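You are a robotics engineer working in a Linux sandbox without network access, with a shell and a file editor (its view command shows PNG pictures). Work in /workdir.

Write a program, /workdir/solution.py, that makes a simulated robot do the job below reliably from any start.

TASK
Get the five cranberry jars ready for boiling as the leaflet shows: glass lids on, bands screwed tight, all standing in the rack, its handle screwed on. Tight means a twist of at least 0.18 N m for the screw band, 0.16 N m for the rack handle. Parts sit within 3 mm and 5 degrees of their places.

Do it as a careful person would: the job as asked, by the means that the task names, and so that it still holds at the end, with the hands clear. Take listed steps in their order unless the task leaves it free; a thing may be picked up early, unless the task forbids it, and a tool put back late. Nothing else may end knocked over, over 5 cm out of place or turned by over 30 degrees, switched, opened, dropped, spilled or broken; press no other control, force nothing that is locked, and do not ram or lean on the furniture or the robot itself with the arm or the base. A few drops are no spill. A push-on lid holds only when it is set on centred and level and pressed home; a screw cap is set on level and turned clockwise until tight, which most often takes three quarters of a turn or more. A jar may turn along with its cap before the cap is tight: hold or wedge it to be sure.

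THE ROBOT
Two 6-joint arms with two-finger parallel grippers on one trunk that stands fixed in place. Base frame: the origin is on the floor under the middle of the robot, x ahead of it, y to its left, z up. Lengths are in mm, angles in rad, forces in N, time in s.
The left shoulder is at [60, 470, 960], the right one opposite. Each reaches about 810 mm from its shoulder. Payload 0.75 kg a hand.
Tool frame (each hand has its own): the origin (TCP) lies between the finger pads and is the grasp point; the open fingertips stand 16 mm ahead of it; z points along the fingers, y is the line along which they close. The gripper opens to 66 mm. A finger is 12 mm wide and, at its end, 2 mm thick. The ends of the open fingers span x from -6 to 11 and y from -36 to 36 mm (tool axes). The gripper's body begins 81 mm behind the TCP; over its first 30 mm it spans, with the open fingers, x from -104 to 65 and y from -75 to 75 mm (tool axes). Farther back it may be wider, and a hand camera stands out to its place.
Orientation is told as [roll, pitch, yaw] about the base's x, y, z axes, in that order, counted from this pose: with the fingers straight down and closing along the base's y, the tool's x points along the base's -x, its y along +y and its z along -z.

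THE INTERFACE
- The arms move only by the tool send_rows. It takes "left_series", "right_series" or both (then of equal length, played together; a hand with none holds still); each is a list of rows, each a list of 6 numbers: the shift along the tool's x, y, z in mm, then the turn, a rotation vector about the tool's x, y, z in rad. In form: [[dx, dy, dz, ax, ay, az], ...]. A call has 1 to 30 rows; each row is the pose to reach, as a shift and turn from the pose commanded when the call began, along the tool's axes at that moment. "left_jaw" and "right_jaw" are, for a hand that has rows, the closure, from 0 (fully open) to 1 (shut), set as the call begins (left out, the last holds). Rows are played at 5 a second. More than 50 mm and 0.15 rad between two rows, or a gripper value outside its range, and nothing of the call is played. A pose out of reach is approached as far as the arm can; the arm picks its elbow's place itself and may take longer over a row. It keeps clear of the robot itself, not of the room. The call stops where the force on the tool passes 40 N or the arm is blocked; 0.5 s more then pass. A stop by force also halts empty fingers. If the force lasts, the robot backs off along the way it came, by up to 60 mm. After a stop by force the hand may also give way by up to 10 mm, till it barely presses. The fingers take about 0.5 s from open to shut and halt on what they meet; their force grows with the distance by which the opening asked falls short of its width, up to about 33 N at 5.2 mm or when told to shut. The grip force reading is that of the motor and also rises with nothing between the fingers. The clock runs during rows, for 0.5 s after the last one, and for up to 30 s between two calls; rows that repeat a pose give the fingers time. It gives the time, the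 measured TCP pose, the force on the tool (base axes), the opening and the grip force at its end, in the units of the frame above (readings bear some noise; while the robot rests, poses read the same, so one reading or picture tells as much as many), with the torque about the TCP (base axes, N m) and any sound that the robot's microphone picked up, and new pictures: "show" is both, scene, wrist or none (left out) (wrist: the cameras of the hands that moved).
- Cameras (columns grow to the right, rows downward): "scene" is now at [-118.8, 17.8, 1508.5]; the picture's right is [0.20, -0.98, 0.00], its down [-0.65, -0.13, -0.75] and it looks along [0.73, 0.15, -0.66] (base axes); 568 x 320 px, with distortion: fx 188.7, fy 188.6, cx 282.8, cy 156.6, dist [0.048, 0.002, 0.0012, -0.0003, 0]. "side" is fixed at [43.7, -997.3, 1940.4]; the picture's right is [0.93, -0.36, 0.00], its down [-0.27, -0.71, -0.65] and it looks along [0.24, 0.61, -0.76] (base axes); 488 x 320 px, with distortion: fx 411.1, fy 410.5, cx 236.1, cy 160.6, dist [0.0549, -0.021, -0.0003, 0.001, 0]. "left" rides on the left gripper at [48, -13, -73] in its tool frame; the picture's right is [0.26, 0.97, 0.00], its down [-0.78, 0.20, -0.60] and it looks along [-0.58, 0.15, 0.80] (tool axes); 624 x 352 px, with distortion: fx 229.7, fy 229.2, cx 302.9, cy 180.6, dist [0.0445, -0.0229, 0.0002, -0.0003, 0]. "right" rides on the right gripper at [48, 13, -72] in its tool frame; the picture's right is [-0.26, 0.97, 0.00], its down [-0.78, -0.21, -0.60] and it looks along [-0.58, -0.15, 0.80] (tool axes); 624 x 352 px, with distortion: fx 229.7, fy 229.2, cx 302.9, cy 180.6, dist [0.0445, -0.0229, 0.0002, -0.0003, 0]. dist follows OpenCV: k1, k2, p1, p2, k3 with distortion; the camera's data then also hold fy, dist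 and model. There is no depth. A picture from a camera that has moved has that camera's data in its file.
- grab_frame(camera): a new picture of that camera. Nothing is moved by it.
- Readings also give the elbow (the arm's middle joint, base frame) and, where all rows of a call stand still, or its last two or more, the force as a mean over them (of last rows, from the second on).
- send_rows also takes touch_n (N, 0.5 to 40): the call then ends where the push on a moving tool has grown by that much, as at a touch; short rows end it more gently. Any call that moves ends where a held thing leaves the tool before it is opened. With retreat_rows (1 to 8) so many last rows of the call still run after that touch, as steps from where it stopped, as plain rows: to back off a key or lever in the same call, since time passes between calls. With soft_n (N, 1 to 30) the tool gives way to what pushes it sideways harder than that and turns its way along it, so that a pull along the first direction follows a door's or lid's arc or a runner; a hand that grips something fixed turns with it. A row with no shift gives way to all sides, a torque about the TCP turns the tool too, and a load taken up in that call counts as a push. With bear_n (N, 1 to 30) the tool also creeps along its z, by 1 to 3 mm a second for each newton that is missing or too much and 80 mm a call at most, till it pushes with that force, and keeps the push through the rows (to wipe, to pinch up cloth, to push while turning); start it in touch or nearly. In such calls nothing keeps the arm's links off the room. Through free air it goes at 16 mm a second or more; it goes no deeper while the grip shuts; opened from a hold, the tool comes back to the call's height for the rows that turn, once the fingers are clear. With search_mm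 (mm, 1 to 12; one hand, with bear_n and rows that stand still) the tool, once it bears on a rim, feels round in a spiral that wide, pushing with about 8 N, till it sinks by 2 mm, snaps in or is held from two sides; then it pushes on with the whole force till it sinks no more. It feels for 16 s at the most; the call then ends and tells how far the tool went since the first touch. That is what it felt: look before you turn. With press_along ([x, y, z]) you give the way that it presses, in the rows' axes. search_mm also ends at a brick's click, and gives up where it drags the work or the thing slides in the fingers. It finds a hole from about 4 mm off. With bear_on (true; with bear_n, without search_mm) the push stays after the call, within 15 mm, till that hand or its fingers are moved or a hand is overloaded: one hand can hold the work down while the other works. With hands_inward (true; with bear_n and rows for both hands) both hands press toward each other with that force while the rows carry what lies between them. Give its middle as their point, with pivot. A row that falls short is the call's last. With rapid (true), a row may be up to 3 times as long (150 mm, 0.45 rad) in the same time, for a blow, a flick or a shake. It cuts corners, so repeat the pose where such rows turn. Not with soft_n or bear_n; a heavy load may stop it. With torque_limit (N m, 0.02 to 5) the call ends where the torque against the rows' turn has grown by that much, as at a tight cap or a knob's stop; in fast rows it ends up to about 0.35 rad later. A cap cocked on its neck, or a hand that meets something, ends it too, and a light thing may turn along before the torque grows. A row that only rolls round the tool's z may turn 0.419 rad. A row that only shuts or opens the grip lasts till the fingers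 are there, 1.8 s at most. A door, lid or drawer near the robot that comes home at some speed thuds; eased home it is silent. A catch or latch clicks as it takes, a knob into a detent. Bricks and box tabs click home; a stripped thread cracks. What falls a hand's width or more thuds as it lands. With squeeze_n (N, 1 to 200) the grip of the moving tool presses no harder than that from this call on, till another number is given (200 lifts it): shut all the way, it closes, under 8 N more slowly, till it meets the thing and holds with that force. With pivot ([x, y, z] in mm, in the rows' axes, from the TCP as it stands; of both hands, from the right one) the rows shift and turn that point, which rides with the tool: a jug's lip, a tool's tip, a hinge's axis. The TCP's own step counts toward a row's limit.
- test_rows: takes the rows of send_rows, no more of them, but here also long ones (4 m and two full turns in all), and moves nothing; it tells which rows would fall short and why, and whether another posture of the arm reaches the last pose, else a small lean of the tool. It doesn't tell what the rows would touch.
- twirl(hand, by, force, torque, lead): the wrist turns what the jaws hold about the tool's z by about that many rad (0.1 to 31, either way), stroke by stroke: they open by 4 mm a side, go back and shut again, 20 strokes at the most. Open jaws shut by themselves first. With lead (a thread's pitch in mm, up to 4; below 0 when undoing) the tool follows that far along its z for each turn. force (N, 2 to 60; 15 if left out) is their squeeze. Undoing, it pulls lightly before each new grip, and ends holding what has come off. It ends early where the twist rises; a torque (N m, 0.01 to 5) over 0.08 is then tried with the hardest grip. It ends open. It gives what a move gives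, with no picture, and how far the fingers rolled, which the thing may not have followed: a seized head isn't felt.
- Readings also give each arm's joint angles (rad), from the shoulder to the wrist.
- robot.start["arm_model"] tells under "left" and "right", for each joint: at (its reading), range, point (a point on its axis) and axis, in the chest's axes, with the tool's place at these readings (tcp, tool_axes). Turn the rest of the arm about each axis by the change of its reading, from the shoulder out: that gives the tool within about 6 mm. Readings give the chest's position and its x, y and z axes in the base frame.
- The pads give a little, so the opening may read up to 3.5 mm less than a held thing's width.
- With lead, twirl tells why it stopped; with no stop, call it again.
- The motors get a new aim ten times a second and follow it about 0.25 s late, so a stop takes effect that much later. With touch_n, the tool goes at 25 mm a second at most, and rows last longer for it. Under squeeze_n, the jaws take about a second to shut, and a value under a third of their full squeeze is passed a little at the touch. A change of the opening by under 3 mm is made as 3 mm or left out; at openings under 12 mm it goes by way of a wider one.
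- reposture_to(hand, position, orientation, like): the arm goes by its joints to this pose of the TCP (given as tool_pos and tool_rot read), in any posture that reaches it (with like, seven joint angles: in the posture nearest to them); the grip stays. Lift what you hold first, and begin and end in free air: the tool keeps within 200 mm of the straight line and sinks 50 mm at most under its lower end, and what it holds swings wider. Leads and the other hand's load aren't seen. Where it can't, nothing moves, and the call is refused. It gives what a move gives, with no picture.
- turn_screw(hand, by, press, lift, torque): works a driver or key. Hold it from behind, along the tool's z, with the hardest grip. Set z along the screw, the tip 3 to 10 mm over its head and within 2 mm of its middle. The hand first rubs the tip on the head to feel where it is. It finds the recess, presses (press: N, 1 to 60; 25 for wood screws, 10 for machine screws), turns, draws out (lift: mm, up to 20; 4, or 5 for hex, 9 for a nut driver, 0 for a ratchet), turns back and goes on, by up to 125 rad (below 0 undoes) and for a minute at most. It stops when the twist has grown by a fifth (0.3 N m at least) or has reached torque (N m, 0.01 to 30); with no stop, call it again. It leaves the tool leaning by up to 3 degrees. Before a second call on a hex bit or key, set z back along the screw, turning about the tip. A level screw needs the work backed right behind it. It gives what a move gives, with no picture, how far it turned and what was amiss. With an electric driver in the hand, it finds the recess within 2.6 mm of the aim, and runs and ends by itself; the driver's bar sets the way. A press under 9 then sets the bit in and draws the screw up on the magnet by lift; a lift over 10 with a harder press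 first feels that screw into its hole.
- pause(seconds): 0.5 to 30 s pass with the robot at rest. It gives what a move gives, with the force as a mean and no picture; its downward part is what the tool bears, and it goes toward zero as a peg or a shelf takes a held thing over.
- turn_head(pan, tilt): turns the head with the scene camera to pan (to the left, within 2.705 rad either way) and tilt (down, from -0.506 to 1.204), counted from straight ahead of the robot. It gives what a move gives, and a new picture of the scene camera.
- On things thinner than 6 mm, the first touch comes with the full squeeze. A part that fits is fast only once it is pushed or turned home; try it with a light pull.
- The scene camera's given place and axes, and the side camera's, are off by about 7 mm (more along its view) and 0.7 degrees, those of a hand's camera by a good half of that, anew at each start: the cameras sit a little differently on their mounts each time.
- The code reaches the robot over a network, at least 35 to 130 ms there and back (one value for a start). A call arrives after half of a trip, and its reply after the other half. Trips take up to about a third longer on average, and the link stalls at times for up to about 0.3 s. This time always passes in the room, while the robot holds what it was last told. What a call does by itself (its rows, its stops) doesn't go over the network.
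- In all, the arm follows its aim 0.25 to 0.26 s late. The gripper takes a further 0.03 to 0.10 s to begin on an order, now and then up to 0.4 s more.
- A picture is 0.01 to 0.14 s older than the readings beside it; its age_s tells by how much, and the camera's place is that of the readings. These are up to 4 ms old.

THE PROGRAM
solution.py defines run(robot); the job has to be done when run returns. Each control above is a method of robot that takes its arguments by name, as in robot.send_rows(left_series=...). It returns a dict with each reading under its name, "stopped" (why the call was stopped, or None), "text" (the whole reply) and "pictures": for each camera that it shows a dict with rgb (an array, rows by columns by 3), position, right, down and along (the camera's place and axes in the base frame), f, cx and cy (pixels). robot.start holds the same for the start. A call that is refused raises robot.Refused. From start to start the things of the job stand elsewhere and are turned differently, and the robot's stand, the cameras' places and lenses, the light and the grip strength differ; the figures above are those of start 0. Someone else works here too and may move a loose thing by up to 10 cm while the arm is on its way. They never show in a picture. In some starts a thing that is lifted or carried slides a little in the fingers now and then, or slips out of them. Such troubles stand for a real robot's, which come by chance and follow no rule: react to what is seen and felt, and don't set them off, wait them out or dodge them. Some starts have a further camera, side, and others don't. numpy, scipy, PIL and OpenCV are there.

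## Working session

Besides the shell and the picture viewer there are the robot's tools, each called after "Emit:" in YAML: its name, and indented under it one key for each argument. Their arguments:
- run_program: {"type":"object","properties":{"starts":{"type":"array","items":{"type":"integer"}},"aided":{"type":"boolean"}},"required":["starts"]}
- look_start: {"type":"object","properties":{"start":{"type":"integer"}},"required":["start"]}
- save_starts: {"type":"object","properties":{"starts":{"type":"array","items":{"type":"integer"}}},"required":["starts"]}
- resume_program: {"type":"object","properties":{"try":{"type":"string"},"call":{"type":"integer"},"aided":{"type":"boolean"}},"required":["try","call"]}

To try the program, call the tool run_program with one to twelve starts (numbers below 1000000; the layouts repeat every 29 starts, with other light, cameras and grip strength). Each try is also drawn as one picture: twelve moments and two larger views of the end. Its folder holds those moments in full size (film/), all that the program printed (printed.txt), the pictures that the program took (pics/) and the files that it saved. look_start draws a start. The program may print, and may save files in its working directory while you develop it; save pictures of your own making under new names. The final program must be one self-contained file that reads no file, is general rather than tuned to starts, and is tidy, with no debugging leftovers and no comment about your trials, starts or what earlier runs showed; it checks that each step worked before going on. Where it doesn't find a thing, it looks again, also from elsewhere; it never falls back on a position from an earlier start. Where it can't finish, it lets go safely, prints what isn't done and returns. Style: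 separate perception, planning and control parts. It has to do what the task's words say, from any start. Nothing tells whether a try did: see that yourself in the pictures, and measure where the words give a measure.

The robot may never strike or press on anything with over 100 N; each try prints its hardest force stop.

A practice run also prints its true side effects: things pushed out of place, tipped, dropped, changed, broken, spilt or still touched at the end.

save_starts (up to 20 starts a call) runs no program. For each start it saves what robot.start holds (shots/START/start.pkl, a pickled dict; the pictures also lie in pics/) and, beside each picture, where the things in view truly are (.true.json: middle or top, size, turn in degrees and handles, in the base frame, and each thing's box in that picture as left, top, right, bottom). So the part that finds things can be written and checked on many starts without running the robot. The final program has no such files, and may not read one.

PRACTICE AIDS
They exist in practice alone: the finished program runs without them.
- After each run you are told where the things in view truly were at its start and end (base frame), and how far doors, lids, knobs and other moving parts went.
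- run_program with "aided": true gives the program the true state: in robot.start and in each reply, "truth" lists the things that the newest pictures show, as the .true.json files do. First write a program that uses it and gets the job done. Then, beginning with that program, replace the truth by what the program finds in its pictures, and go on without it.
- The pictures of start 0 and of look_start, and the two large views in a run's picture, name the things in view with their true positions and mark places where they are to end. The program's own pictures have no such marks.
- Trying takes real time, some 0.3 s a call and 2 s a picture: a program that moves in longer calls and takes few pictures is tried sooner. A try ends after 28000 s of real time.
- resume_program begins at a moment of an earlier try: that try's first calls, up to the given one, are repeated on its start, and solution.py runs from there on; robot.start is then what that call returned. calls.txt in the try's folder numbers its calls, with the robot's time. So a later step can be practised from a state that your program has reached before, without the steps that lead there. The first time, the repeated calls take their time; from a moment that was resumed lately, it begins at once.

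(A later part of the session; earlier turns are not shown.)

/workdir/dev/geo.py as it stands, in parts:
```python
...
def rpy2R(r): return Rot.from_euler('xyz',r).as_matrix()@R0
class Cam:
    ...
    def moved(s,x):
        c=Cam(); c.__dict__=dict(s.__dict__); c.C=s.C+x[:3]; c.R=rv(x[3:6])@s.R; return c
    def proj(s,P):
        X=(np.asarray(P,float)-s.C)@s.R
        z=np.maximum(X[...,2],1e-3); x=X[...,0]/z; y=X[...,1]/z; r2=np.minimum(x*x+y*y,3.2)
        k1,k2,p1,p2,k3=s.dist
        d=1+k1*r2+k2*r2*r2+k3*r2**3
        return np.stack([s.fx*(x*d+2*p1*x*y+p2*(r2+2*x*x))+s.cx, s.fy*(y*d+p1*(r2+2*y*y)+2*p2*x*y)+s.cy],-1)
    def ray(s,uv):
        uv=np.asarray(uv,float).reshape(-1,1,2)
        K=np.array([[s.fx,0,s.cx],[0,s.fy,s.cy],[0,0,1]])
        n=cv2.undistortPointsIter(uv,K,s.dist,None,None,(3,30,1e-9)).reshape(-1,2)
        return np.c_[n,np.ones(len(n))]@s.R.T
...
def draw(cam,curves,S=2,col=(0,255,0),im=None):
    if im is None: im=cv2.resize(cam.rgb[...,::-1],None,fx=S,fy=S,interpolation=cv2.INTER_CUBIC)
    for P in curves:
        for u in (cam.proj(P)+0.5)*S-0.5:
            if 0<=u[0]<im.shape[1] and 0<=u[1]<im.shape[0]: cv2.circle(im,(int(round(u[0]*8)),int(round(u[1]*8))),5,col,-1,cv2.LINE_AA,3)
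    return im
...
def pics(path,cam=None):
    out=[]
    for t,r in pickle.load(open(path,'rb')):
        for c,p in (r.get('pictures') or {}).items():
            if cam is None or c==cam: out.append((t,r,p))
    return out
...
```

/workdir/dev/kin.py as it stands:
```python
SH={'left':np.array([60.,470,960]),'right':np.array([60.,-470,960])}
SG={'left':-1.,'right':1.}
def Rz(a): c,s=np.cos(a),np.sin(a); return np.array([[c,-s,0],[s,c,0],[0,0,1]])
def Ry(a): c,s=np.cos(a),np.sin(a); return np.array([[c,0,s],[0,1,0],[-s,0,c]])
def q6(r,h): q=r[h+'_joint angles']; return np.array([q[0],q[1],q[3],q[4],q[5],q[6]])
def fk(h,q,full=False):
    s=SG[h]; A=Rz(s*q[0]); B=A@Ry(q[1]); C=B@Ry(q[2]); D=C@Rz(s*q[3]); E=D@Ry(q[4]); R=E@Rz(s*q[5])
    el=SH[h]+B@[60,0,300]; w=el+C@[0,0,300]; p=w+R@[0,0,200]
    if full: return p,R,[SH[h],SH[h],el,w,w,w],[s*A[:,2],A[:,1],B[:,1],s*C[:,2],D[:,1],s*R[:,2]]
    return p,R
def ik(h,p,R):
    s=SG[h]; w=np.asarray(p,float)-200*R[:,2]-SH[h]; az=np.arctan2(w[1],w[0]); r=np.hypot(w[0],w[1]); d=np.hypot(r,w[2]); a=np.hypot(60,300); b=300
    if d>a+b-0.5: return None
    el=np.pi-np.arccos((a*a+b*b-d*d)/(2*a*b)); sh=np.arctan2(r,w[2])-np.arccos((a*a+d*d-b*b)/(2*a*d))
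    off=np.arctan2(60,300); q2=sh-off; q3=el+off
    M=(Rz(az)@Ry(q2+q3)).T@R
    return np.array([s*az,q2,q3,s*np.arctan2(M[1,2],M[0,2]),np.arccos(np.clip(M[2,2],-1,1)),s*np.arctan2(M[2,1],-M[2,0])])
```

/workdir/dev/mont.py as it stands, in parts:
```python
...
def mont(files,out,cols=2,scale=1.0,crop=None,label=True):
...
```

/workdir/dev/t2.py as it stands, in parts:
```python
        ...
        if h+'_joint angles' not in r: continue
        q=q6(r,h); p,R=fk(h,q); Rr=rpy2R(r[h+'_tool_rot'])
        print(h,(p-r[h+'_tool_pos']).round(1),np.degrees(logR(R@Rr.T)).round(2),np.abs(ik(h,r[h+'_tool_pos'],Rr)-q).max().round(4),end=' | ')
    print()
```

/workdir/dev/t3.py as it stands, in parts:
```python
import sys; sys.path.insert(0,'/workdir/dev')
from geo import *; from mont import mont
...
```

View /workdir/view/a.png

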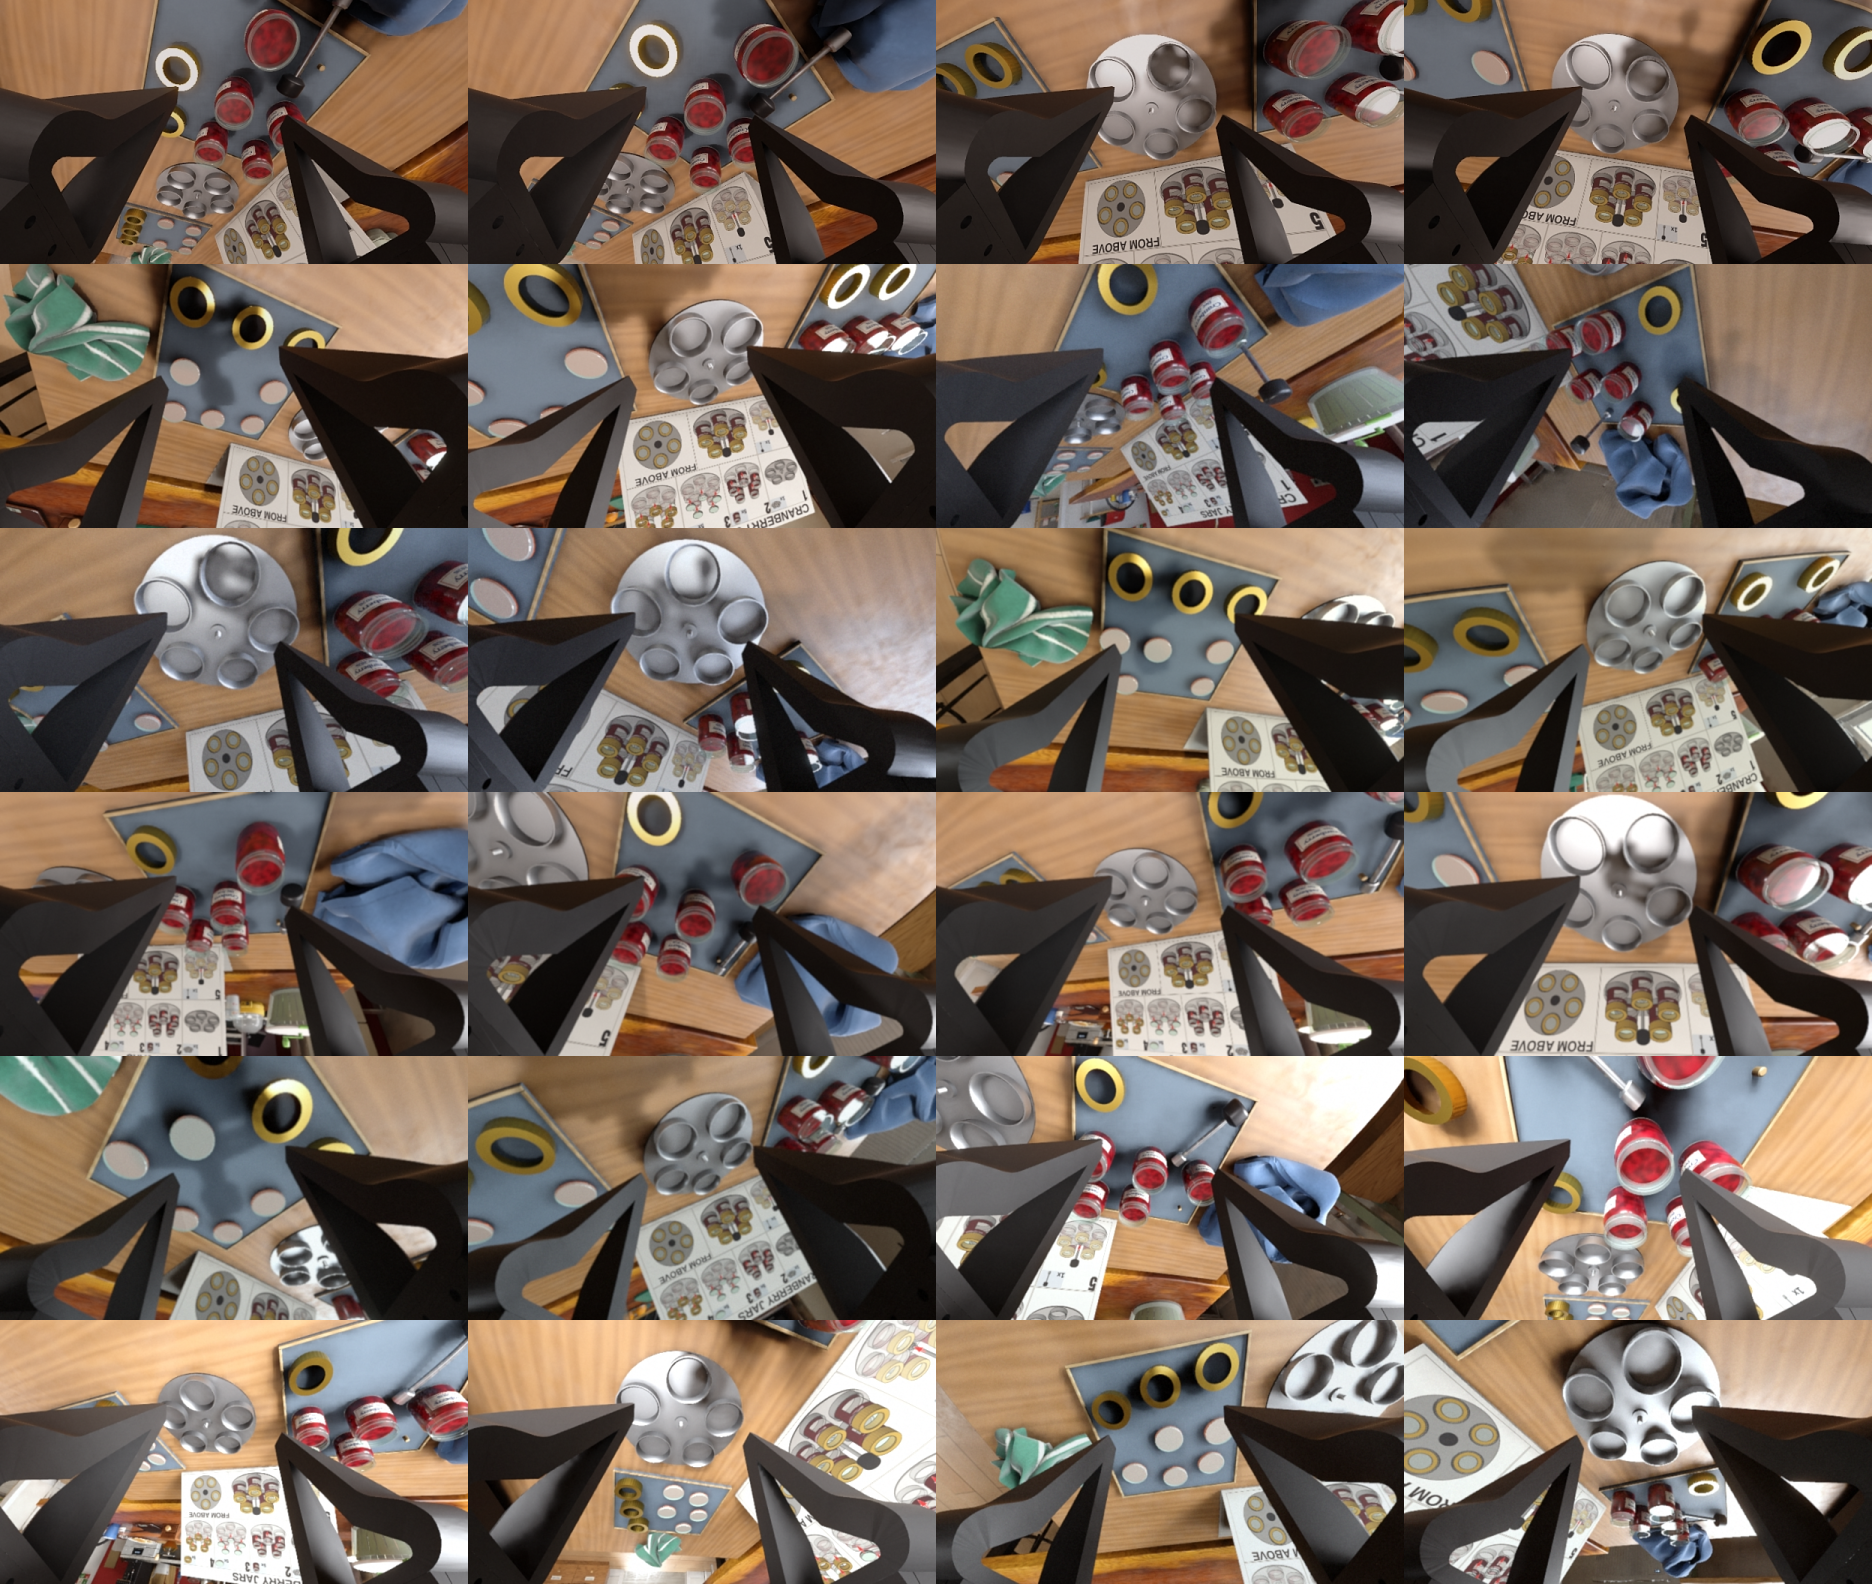

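View /workdir/view/b.png

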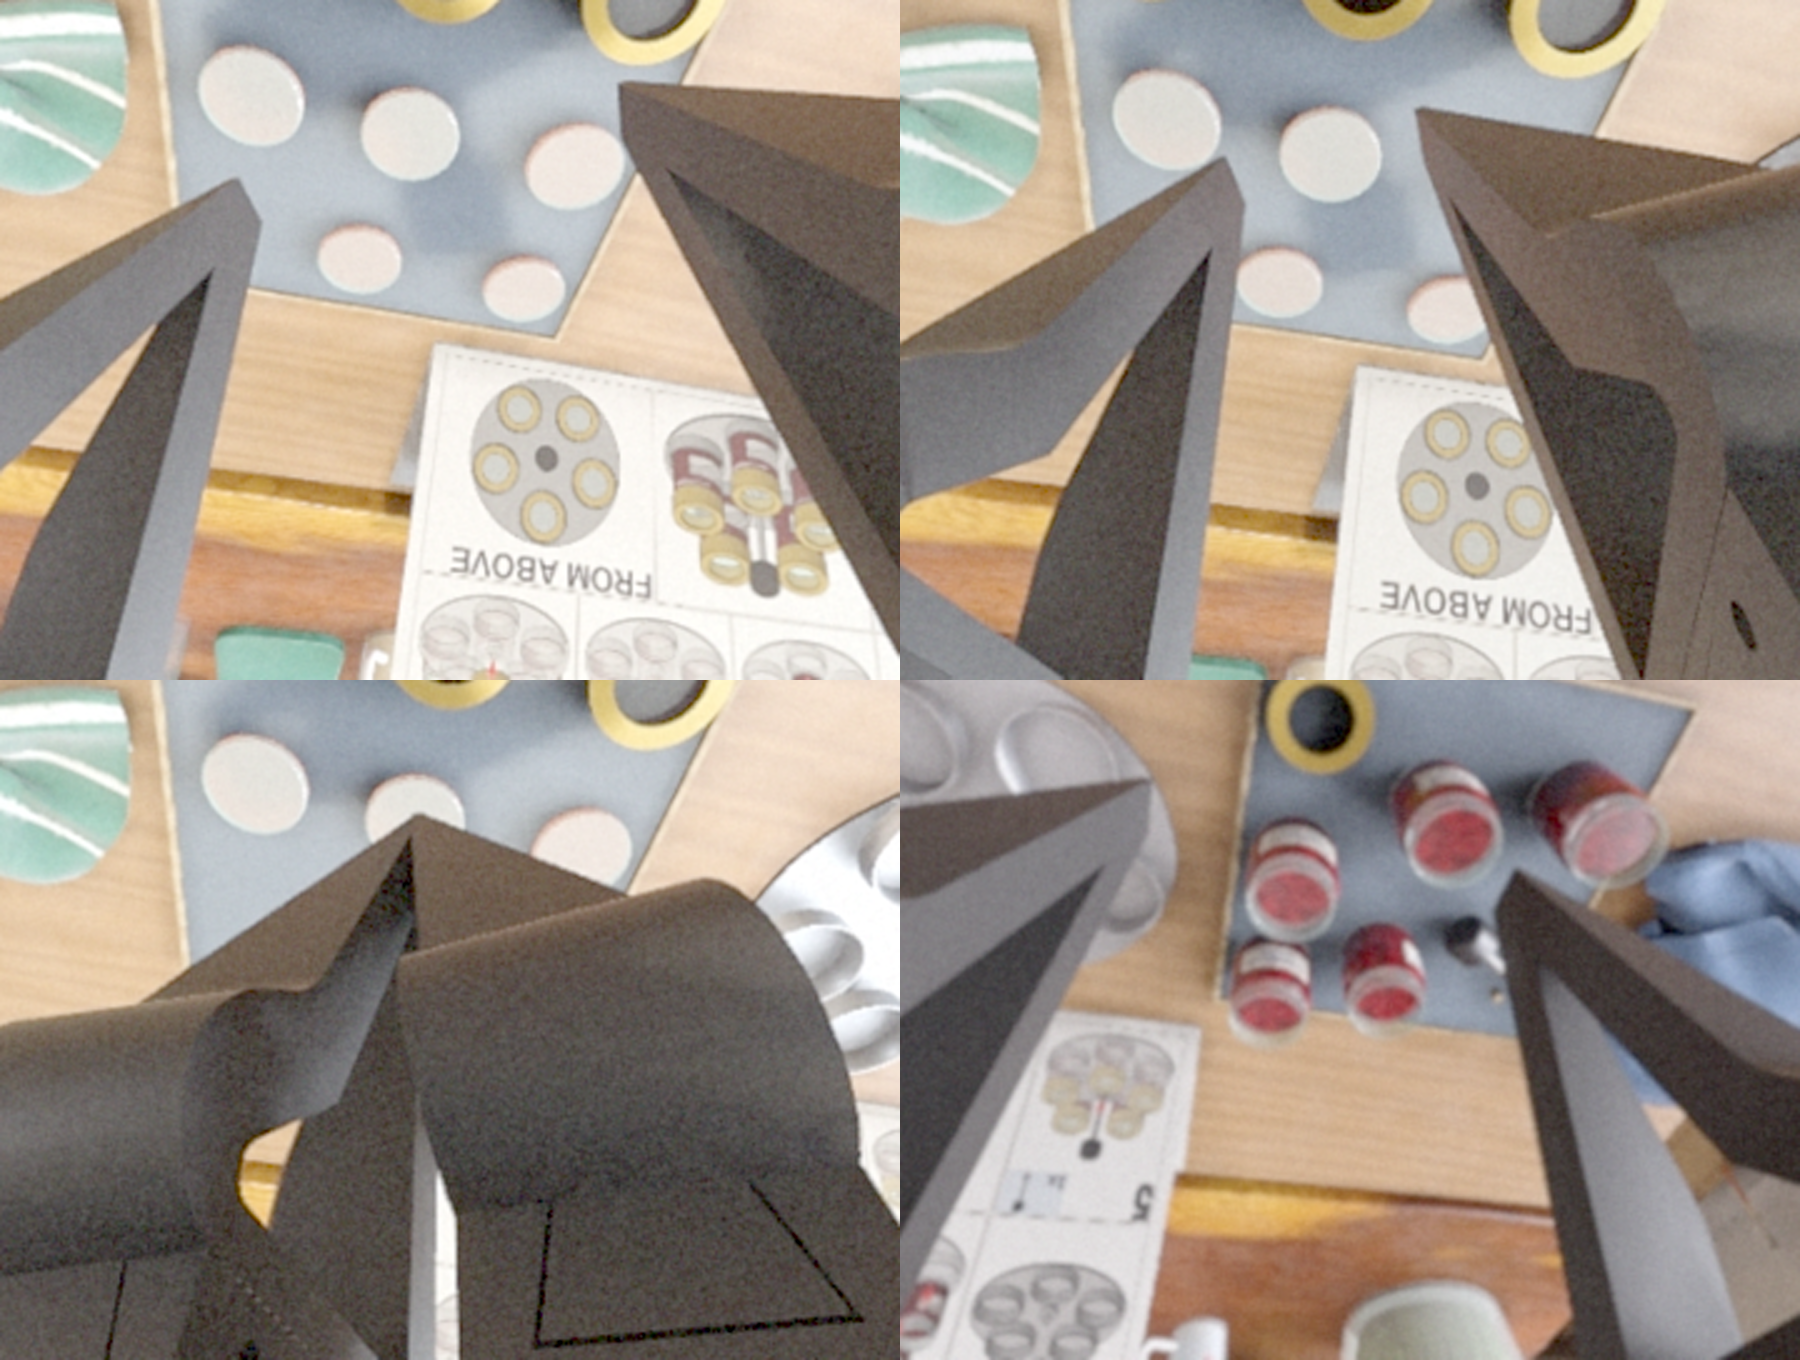

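```bash
cd /workdir
cat > dev/t4.py <<'E'
import sys; sys.path.insert(0,'/workdir/dev')
from geo import *; from mont import mont
def edge_line(im,a,b,L=14):
    a=np.array(a,float); b=np.array(b,float); t=(b-a)/np.linalg.norm(b-a); n=np.array([t[1],-t[0]])
    P=a+np.linspace(0,1,30)[:,None]*(b-a); o=np.arange(-L,L+.1,.25)
    G=P[:,None]+o[None,:,None]*n
    pr=np.stack([ndi.map_coordinates(im[...,c].astype(float),[G[...,1],G[...,0]],order=1,mode='nearest') for c in range(3)],-1)
    g=np.linalg.norm(ndi.gaussian_filter1d(pr,3,axis=1,order=1),axis=-1)
    best=None
    for i in range(len(o)):
        for d in range(-12,13):
            j=np.clip(np.round(i+np.linspace(0,d,30)).astype(int),0,len(o)-1); s=np.sqrt(g[np.arange(30),j]).sum()
            if best is None or s>best[0]: best=(s,j)
    j=best[1]; return G[0,j[0]],G[-1,j[-1]]
def inter(l1,l2):
    h=lambda p:np.r_[p,1]; x=np.cross(np.cross(h(l1[0]),h(l1[1])),np.cross(h(l2[0]),h(l2[1]))); return x[:2]/x[2]
for s in range(0,20):
    st=pickle.load(open(f'/workdir/shots/{s}/start.pkl','rb')); h='left'
    c=Cam(st['pictures'][h]); R=rpy2R(st[h+'_tool_rot']); im=c.rgb
    A=inter(edge_line(im,(150,110),(215,105)),edge_line(im,(215,140),(160,245)))
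    B=inter(edge_line(im,(405,157),(470,195)),edge_line(im,(388,180),(415,290)))
    print(s,(R.T@(c.C-st[h+'_tool_pos'])).round(1),(R.T@c.R).T[2].round(3),(R.T@c.R).T[0].round(3),c.fx,c.cx,c.cy,A.round(1),B.round(1))
E
python3 dev/t4.py
```

```text
0 [ 48.3 -12.8 -73. ] [-0.577  0.151  0.803] [0.254 0.967 0.001] 229.7 302.9 180.6 [246.6  96.4] [368.4 147.4]
1 [ 48.3 -12.5 -72.9] [-0.577  0.154  0.803] [ 0.256  0.967 -0.001] 229.7 302.9 180.6 [238.8 114.1] [382.  151.7]
2 [ 48.3 -12.5 -72.7] [-0.578  0.151  0.802] [0.257 0.966 0.003] 229.7 302.9 180.6 [235.4 110.5] [371.9 146.2]
3 [ 47.9 -13.  -72.7] [-0.577  0.154  0.803] [ 0.255  0.967 -0.002] 229.7 302.9 180.6 [235.3 111.2] [371.8 140.5]
4 [ 48.2 -13.  -72.6] [-0.577  0.152  0.803] [0.256 0.967 0.001] 229.7 302.9 180.6 [234.9 102.6] [363.3 132. ]
5 [ 48.4 -12.7 -72.7] [-0.577  0.153  0.803] [0.257 0.966 0.001] 229.7 302.9 180.6 [229.3 116.3] [372.4 144.3]
6 [ 48.6 -13.  -72.9] [-0.575  0.153  0.803] [ 0.257  0.966 -0.001] 229.7 302.9 180.6 [237.6 111.5] [374.8 139.8]
7 [ 48.1 -12.9 -72.6] [-0.577  0.153  0.802] [0.257 0.966 0.001] 229.7 302.9 180.6 [235.2 100.1] [373. 132.]
8 [ 48.4 -12.9 -73. ] [-0.575  0.153  0.803] [ 0.255  0.967 -0.001] 229.7 302.9 180.6 [243.2 109.6] [368.4 140.4]
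9 [ 48.3 -12.6 -73. ] [-0.577  0.153  0.802] [ 0.255  0.967 -0.001] 229.7 302.9 180.6 [249.9  94.9] [362.2 127.2]
10 [ 48.4 -13.  -72.7] [-0.578  0.152  0.802] [0.257 0.966 0.002] 229.7 302.9 180.6 [236.4 117.1] [382.3 153.5]
11 [ 48.7 -12.9 -72.7] [-0.576  0.154  0.803] [ 0.256  0.967 -0.001] 229.7 302.9 180.6 [233.3 107.6] [374. 145.]
12 [ 48.4 -12.8 -72.9] [-0.577  0.152  0.803] [0.256 0.967 0.001] 229.7 302.9 180.6 [237.  109.2] [365.9 141. ]
13 [ 48.2 -12.8 -72.8] [-0.576  0.153  0.803] [ 0.257  0.967 -0.   ] 229.7 302.9 180.6 [234.8 112. ] [374.3 150. ]
14 [ 48.3 -13.  -72.3] [-0.576  0.153  0.803] [ 0.256  0.967 -0.001] 229.7 302.9 180.6 [237.6 108.5] [371.5 136. ]
15 [ 48.4 -12.6 -72.9] [-0.578  0.153  0.802] [0.258 0.966 0.002] 229.7 302.9 180.6 [233.3 116.9] [371.  151.5]
16 [ 48.3 -12.7 -72.8] [-0.578  0.153  0.802] [0.257 0.966 0.001] 229.7 302.9 180.6 [238.3 116.8] [372.8 154. ]
17 [ 48.2 -12.6 -72.9] [-0.576  0.152  0.803] [0.256 0.967 0.001] 229.7 302.9 180.6 [228.8 104.4] [374.4 146. ]
18 [ 48.4 -12.8 -72.6] [-0.577  0.153  0.802] [0.257 0.967 0.   ] 229.7 302.9 180.6 [217.  114.4] [373.3 150. ]
19 [ 48.6 -12.6 -72.4] [-0.577  0.154  0.802] [ 0.255  0.967 -0.002] 229.7 302.9 180.6 [241.3 116.7] [374.5 152.7]
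```

```bash
cd /workdir; cat > dev/t5.py <<'E'
import sys; sys.path.insert(0,'/workdir/dev')
from geo import *; from mont import mont
def nominal(h):
    s=-1 if h=='left' else 1
    c=Cam(); c.C=np.array([48.3,12.8*s,-72.8]); M=np.array([[-.256*s,.967,0],[-.776,-.205*s,-.597],[-.577,-.153*s,.8025]]).T
    u,_,vt=np.linalg.svd(M); c.R=u@vt; c.fx=229.7; c.fy=229.2; c.cx=302.9; c.cy=180.6; c.dist=np.array([0.0445,-0.0229,0.0002,-0.0003,0]); return c
c=nominal('right')
def tri(obs,side):
    A=[];b=[]
    for w,u in obs:
        d=c.ray([(u[0]/2.5+130,u[1]/2.5+80)])[0]; d/=np.linalg.norm(d); P=np.eye(3)-np.outer(d,d); A.append(P); b.append(P@(c.C-[0,side*w/2,0]))
    return np.linalg.lstsq(np.vstack(A),np.hstack(b),rcond=None)[0].round(1)
print('near tip -',tri([(65.9,(237,180)),(33.1,(325,158)),(0,(413,135))],-1))
print('far tip -',tri([(65.9,(262,221)),(33.1,(344,204))],-1))
print('near tip +',tri([(65.9,(621,84)),(33.1,(519,107)),(0,(421,134))],1))
print('far tip +',tri([(65.9,(622,127)),(33.1,(526,155))],1))
print('hole -',tri([(65.9,(213,271)),(33.1,(311,246))],-1))
print('hole +',tri([(65.9,(668,169)),(33.1,(551,198))],1))
def ony(u,y):
    d=c.ray([(u[0]/2.5+130,u[1]/2.5+80)])[0]; return (c.C+d*(y-c.C[1])/d[1]).round(1)
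print([ony(u,-33) for u in [(237,180),(262,221),(215,450),(170,670),(213,271),(108,670)]])
print([ony(u,33) for u in [(621,84),(622,127),(760,370),(895,615),(668,169)]])
print('kink outer -',tri([(33.1,(135,342)),(0,(305,310))],-1))
print('kink inner -',tri([(33.1,(150,454)),(0,(338,425))],-1))
print('kink outer +',tri([(33.1,(648,237)),(0,(403,275))],1))
E
python3 dev/t5.py
```

```text
near tip - [ 7.6 -1.2 18.2]
far tip - [-2.3 -1.1 18.5]
near tip + [ 8.5  0.3 16.7]
far tip + [ 0.1  0.1 17.2]
hole - [ 3.  -1.7 -2.3]
hole + [ 2.   1.7 -1.2]
[array([  8.6, -33. ,  15.6]), array([ -1. , -33. ,  16.6]), array([-10.2, -33. , -26. ]), array([-15.4, -33. , -49.3]), array([  4.3, -33. ,  -4.8]), array([ -6.1, -33. , -52.2])]
[array([ 8.7, 33. , 15.9]), array([ 0.6, 33. , 17.2]), array([ -2.4,  33. , -33.5]), array([ -4.4,  33. , -54.7]), array([ 5.7, 33. , -6.5])]
kink outer - [ 18.   -6.8 -35.1]
kink inner - [ 13.1  -4.3 -44.1]
kink outer + [ 24.    4.3 -41.8]
```

```bash
cd /workdir; cat >> dev/geo.py <<'E'
def nominal(h):
    s=-1 if h=='left' else 1
    c=Cam(); c.C=np.array([48.3,12.8*s,-72.8]); M=np.array([[-.256*s,.967,0],[-.776,-.205*s,-.597],[-.577,-.153*s,.8025]]).T
    u,_,vt=np.linalg.svd(M); c.R=u@vt; c.fx=229.7; c.fy=229.2; c.cx=302.9; c.cy=180.6; c.dist=np.array([0.0445,-0.0229,0.0002,-0.0003,0]); return c
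class Img:
    def __init__(s,rgb):
        s.rgb=rgb; f=np.sqrt(rgb.astype(np.float32)+4); s.f=cv2.GaussianBlur(f,(0,0),0.8)
        s.gx=cv2.Sobel(s.f,-1,1,0,scale=1/8); s.gy=cv2.Sobel(s.f,-1,0,1,scale=1/8)
        xx=(s.gx**2).sum(2); yy=(s.gy**2).sum(2); xy=(s.gx*s.gy).sum(2)
        s.ab=np.dstack([xx-yy,2*xy])/(xx+yy+0.35**2)[...,None]; s.cache={}
    def blur(s,sg):
        if sg not in s.cache: s.cache[sg]=cv2.GaussianBlur(s.ab,(0,0),sg) if sg else s.ab
        return s.cache[sg]
    def score(s,uv,n,sg=0):
        ab=samp(s.blur(sg),uv); return ab[...,0]*(n[...,0]**2-n[...,1]**2)+ab[...,1]*2*n[...,0]*n[...,1]
    def edges(s,uv,n,reach):
        o=np.arange(-reach-.5,reach+.6,.5,dtype=np.float32); G=uv[:,None]+o[None,:,None]*n[:,None]
        gx=samp(s.gx,G); gy=samp(s.gy,G)
        gn=np.linalg.norm(gx*n[:,None,None,0]+gy*n[:,None,None,1],axis=-1); gt=np.linalg.norm(gx*n[:,None,None,1]-gy*n[:,None,None,0],axis=-1)
        pk=(gn[:,1:-1]>=gn[:,:-2])&(gn[:,1:-1]>gn[:,2:])&(gn[:,1:-1]>1.5*gt[:,1:-1])
        w=gn[:,1:-1]**2/(gn[:,1:-1]**2+0.3**2)*pk
        k=np.argmax(w*np.sqrt(gn[:,1:-1])*np.exp(-(o[1:-1]/reach)**2),1); i=np.arange(len(uv))
        a,b,c=gn[i,k],gn[i,k+1],gn[i,k+2]
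        return o[k+1]+0.25*(a-c)/np.minimum(a-2*b+c,-1e-6)*pk[i,k], w[i,k]
def samp(im,uv):
    sh=uv.shape[:-1]; u=np.ascontiguousarray(uv,np.float32).reshape(-1,2); n=len(u); m=-(-n//1024)*1024
    u=np.concatenate([u,np.zeros((m-n,2),np.float32)]).reshape(-1,1024,2)
    return cv2.remap(im,u,None,cv2.INTER_LINEAR).reshape(m,-1)[:n].reshape(*sh,-1)
def normals(cam,P,T):
    uv=cam.proj(P); t=cam.proj(P+0.2*T)-uv; t/=np.linalg.norm(t,axis=-1,keepdims=True)+1e-9
    return uv,np.stack([t[...,1],-t[...,0]],-1)
def ring(c,r,n=60):
    a=np.linspace(0,2*np.pi,n,endpoint=False); e=np.c_[np.cos(a),np.sin(a),0*a]
    return np.asarray(c,float)+r*e,np.c_[-e[:,1],e[:,0],0*a]
def seg(a,b,n=30):
    a=np.array(a,float); b=np.array(b,float)
    return a+np.linspace(0,1,n)[:,None]*(b-a),np.tile((b-a)/np.linalg.norm(b-a),(n,1))
def cat(L): return np.vstack([l[0] for l in L]),np.vstack([l[1] for l in L])
def search(img,fun,sig,n,rng,N=1500,scales=(4,2,1)):
    """fun(x)->uv"""
    k=len(sig); u0=fun(np.zeros(k)); J=np.stack([fun(np.eye(k)[i]*sig[i]*.05)-u0 for i in range(k)],-1)/.05
    X=rng.normal(size=(N,k))
    for it,sg in enumerate([s for s in scales for _ in range(2)]):
        sc=img.score(u0+np.einsum('pck,nk->npc',J,X),n,sg).mean(1)*np.exp(-0.01*(X**2).sum(1))
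        o=np.argsort(-sc); E=X[o[:N//25]]
        X=E[rng.integers(len(E),size=N)]+0.6*(E[rng.integers(len(E),size=N)]-E[rng.integers(len(E),size=N)])*rng.random((N,1))+rng.normal(size=(N,k))*0.02*sg; X[:len(E)]=E
    return E[0]*sig
def refine(img,fun,x,sig,n,reaches=(4,3,2,2)):
    k=len(sig)
    for reach in reaches:
        u0=fun(x); J=np.stack([((fun(x+np.eye(k)[i]*sig[i]*.01)-u0)*n).sum(1) for i in range(k)],-1)/.01
        d,w=img.edges(u0,n,reach); dx=np.zeros(k)
        for c in (reach,reach/2,max(reach/4,.7)):
            W=w/(1+((d-J@dx)/c)**2)**2/1.5**2; H=J.T@(W[:,None]*J)+np.eye(k)
            dx=np.linalg.solve(H,J.T@(W*d)-x/sig)
        x=x+dx*sig
    return x,np.linalg.inv(H)*np.outer(sig,sig),w*(np.abs(d-J@dx)<1),d-J@dx
E
cat > dev/t6.py <<'E'
import sys; sys.path.insert(0,'/workdir/dev')
from geo import *; from mont import mont
rng=np.random.default_rng(0)
def fing(g,w):
    L=[]
    for s,(xn,xf,xb,xo,yo,zt) in ((-1,g[:6]),(1,g[6:])):
        L+=[seg([xn-1.5,s*w/2,zt],[xf+1.5,s*w/2,zt],8),seg([xf+(xb-xf)*.04,s*w/2,zt-2.5],[xb,s*w/2,-45],40),seg(np.array([xn,s*(w/2+.5),zt])*.95+.05*np.array([xo,s*(w/2+yo),-30]),[xo,s*(w/2+yo),-30],40)]
    return cat(L)
g=np.array([8.6,-1,-14,17,6,16, 8.6,0,-4,21,4,16.])
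data=[]
for s in range(40):
    st=pickle.load(open(f'/workdir/shots/{s}/start.pkl','rb'))
    for h in ('left','right'): data.append((h,Img(st['pictures'][h]['rgb']),st[h+'_grip_width']))
h,im,w=data[15]; c=nominal(h); c.rgb=im.rgb
h2,im2,w=data[14]; c2=nominal(h2); c2.rgb=im2.rgb
ims=[draw(c,[fing(g,w)[0]],1.5),draw(c2,[fing(g,w)[0]],1.5),draw(c2,[fing(np.r_[g[6:],g[:6]],w)[0]],1.5)]
mont(ims,'/workdir/view/a.png',2)
E
python3 dev/t6.py
```

```text
(no output)
```

View /workdir/view/a.png

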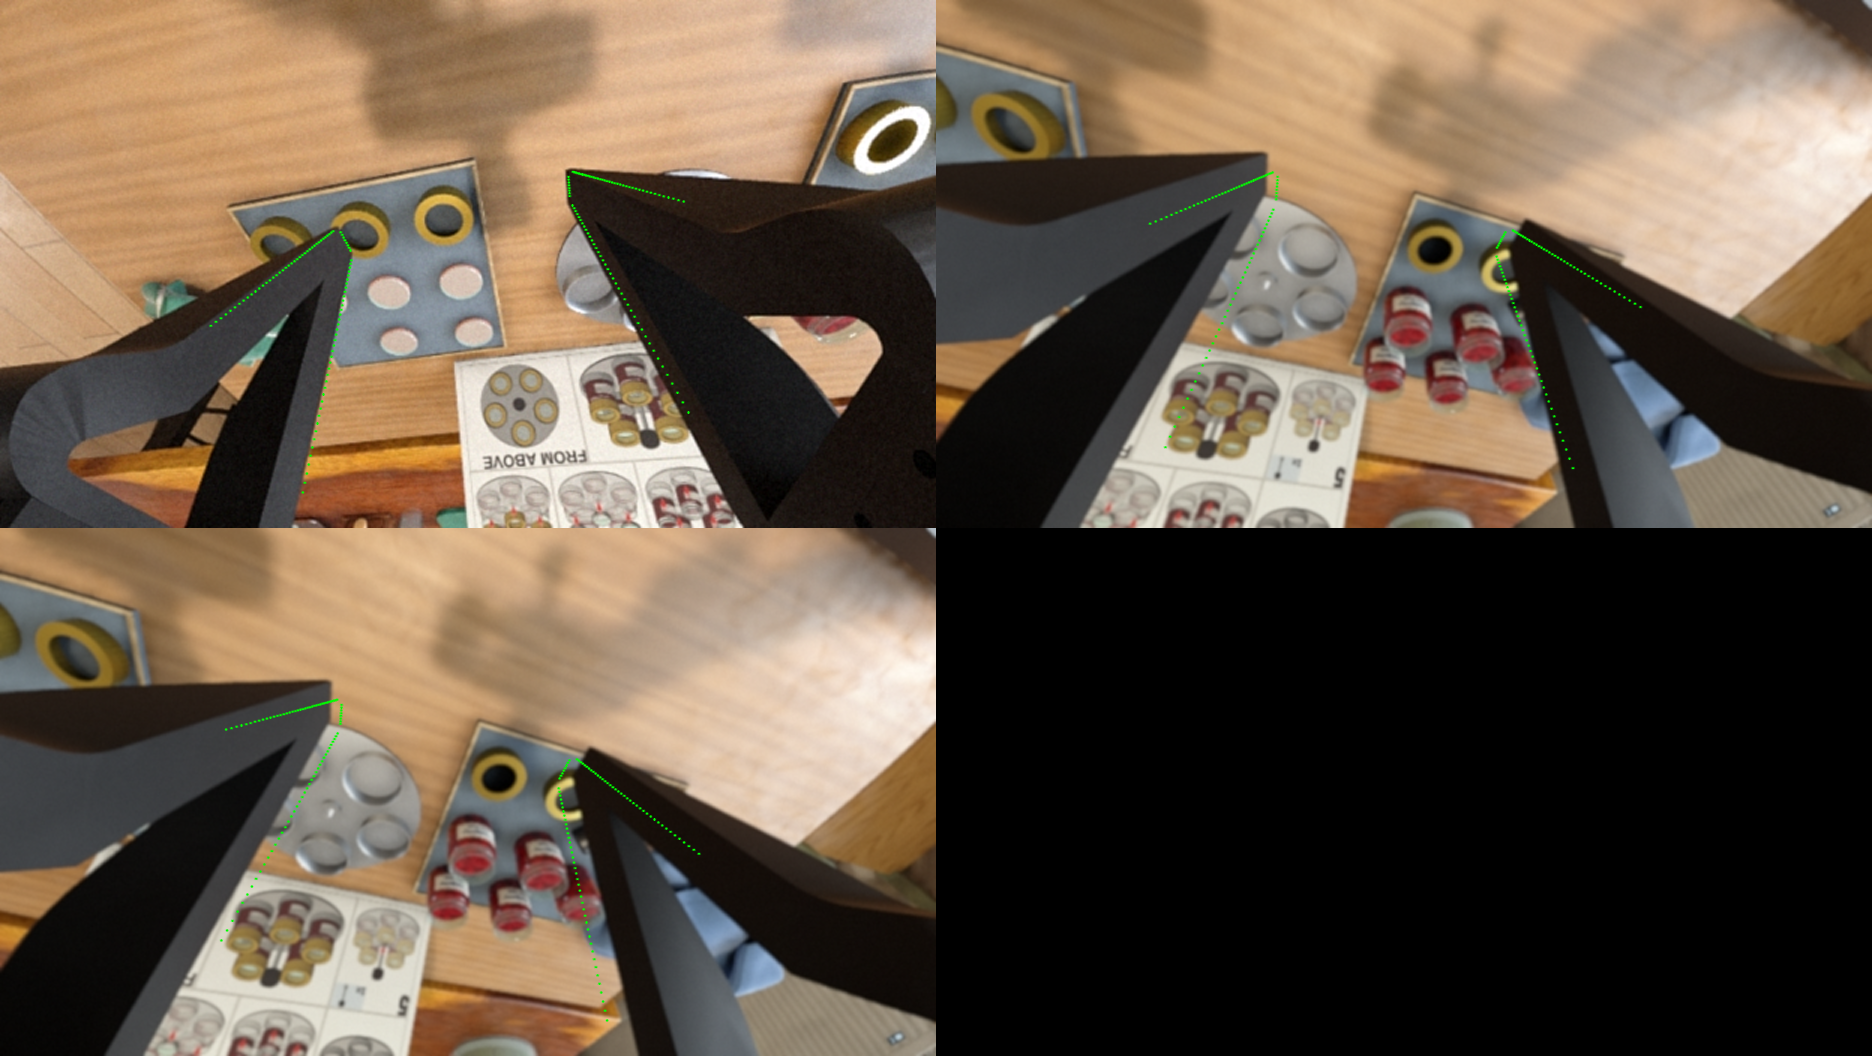

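```bash
cd /workdir; cat > dev/t6.py <<'E'
import sys; sys.path.insert(0,'/workdir/dev')
from geo import *; from mont import mont
rng=np.random.default_rng(0)
def fing(g,w):
    L=[]; xn,xf,xb,xo,yo,zt,yt,yb=g
    for s in (-1,1):
        L+=[seg([xn-1.5,s*(w/2+yt),zt],[xf+1.5,s*(w/2+yt),zt],8),seg([xf+(xb-xf)*.04,s*(w/2+yt),zt-2.5],[xb,s*(w/2+yb),-50],40),seg(np.array([xn,s*(w/2+yt+.5),zt])*.95+.05*np.array([xo,s*(w/2+yo),-25]),[xo,s*(w/2+yo),-25],40)]
    return cat(L)
g=np.array([8.6,-1,-9,19,14,16,0,0])
data=[]
for s in range(40):
    st=pickle.load(open(f'/workdir/shots/{s}/start.pkl','rb'))
    for h in ('left','right'): data.append((h,st['pictures'][h]['rgb'],st[h+'_grip_width']))
sig=np.array([3,3,3,.01,.01,.01]); 
X=[None]*len(data)
gs=np.array([2,2,6,6,6,.3,.5,1.5])
for it in range(7):
    Hs=np.eye(8)*.3; bs=np.zeros(8); Q=[]
    for i,(h,rgb,w) in enumerate(data):
        im=Img(rgb); c=nominal(h); P,T=fing(g,w); u,n=normals(c,P,T)
        if it in(0,2,4):
            x=search(im,lambda x:c.moved(x).proj(fing(g+np.r_[0,0,x[6:8],0,0,0,0],w)[0]),np.r_[sig,[3,3] if it==0 else [.1,.1]],n,rng,N=500)
        else: x=np.r_[X[i],0,0]
        x=np.r_[x[:6],0,0,x[6:8],0,0,0,0]
        x,C,wt,res=refine(im,lambda x:c.moved(x).proj(fing(g+x[6:],w)[0]),x,np.r_[sig,gs*(.5 if it<3 else .1)],n)
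        X[i]=x[:6]; Q.append(np.r_[x,wt.mean()])
    Q=np.array(Q); ok=Q[:,-1]>np.percentile(Q[:,-1],25)
    print(it,g.round(2),'L',Q[0::2][ok[0::2],:6].mean(0).round(3),'R',Q[1::2][ok[1::2],:6].mean(0).round(3),'sd',Q[ok,:6].std(0).round(3),np.percentile(Q[:,-1],[0,10,50]).round(2))
    g=g+np.median(Q[ok,6:14],0)*(1 if it<3 else 2)
    m=Q[ok,:3].mean(0); g[:4]-=m[0]*.5
ims=[]
for i in np.argsort(Q[:,-1])[[0,1,2,10,40,60]]:
    h,rgb,w=data[i]; c=nominal(h).moved(X[i]); c.rgb=rgb; ims.append(draw(c,[fing(g,w)[0]],1))
mont(ims,'/workdir/view/a.png',3)
E
time python3 dev/t6.py
```

```text
0 [ 8.6 -1.  -9.  19.  14.  16.   0.   0. ] L [ 6.680e-01  3.006e+00  4.980e-01  2.000e-02 -2.000e-03  7.000e-03] R [ 5.280e-01 -2.691e+00  6.610e-01 -2.100e-02 -1.000e-03 -5.000e-03] sd [2.797e+00 3.726e+00 2.644e+00 2.100e-02 2.000e-03 9.000e-03] [0.66 0.73 0.9 ]
1 [  8.72  -1.35 -13.53  18.92  11.93  16.    -0.08   0.56] L [ 0.089  2.688  0.636  0.017 -0.     0.004] R [ 0.247 -2.388  0.777 -0.02  -0.    -0.003] sd [2.857e+00 3.409e+00 2.746e+00 1.900e-02 2.000e-03 7.000e-03] [0.69 0.75 0.9 ]
2 [  8.64  -1.33 -15.16  19.14  10.77  16.    -0.15   1.25] L [ 0.124  1.816  0.567  0.016 -0.     0.002] R [-3.400e-02 -1.946e+00  4.750e-01 -1.900e-02 -1.000e-03 -3.000e-03] sd [2.976e+00 2.816e+00 3.100e+00 1.800e-02 2.000e-03 4.000e-03] [0.71 0.83 0.91]
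3 [  8.63  -1.26 -16.36  19.26  10.47  16.01  -0.21   1.84] L [ 0.165  1.854  0.619  0.015 -0.     0.002] R [-9.000e-03 -1.919e+00  4.260e-01 -1.800e-02 -1.000e-03 -2.000e-03] sd [3.004 2.821 3.377 0.018 0.005 0.005] [0.64 0.81 0.91]
4 [  8.6   -1.29 -16.5   19.22  10.45  16.01  -0.21   1.88] L [ 1.720e-01  1.695e+00  4.200e-01  1.500e-02 -0.000e+00  1.000e-03] R [-6.500e-02 -1.894e+00  4.430e-01 -1.800e-02 -1.000e-03 -2.000e-03] sd [3.009 2.777 3.432 0.018 0.005 0.004] [0.58 0.81 0.91]
5 [  8.58  -1.31 -16.61  19.21  10.44  16.01  -0.21   1.92] L [ 1.420e-01  1.672e+00  4.370e-01  1.500e-02 -0.000e+00  1.000e-03] R [-9.400e-02 -1.862e+00  4.630e-01 -1.800e-02 -1.000e-03 -2.000e-03] sd [3.01  2.763 3.431 0.017 0.005 0.004] [0.57 0.81 0.92]
6 [  8.57  -1.31 -16.69  19.21  10.43  16.01  -0.22   1.96] L [ 1.08e-01  1.76e+00  3.37e-01  1.50e-02 -0.00e+00  1.00e-03] R [-1.05e-01 -1.83e+00  4.78e-01 -1.80e-02 -1.00e-03 -2.00e-03] sd [3.006 2.743 3.427 0.017 0.005 0.005] [0.56 0.82 0.91]
real	0m19.329s
user	0m18.947s
sys	0m0.444s
```

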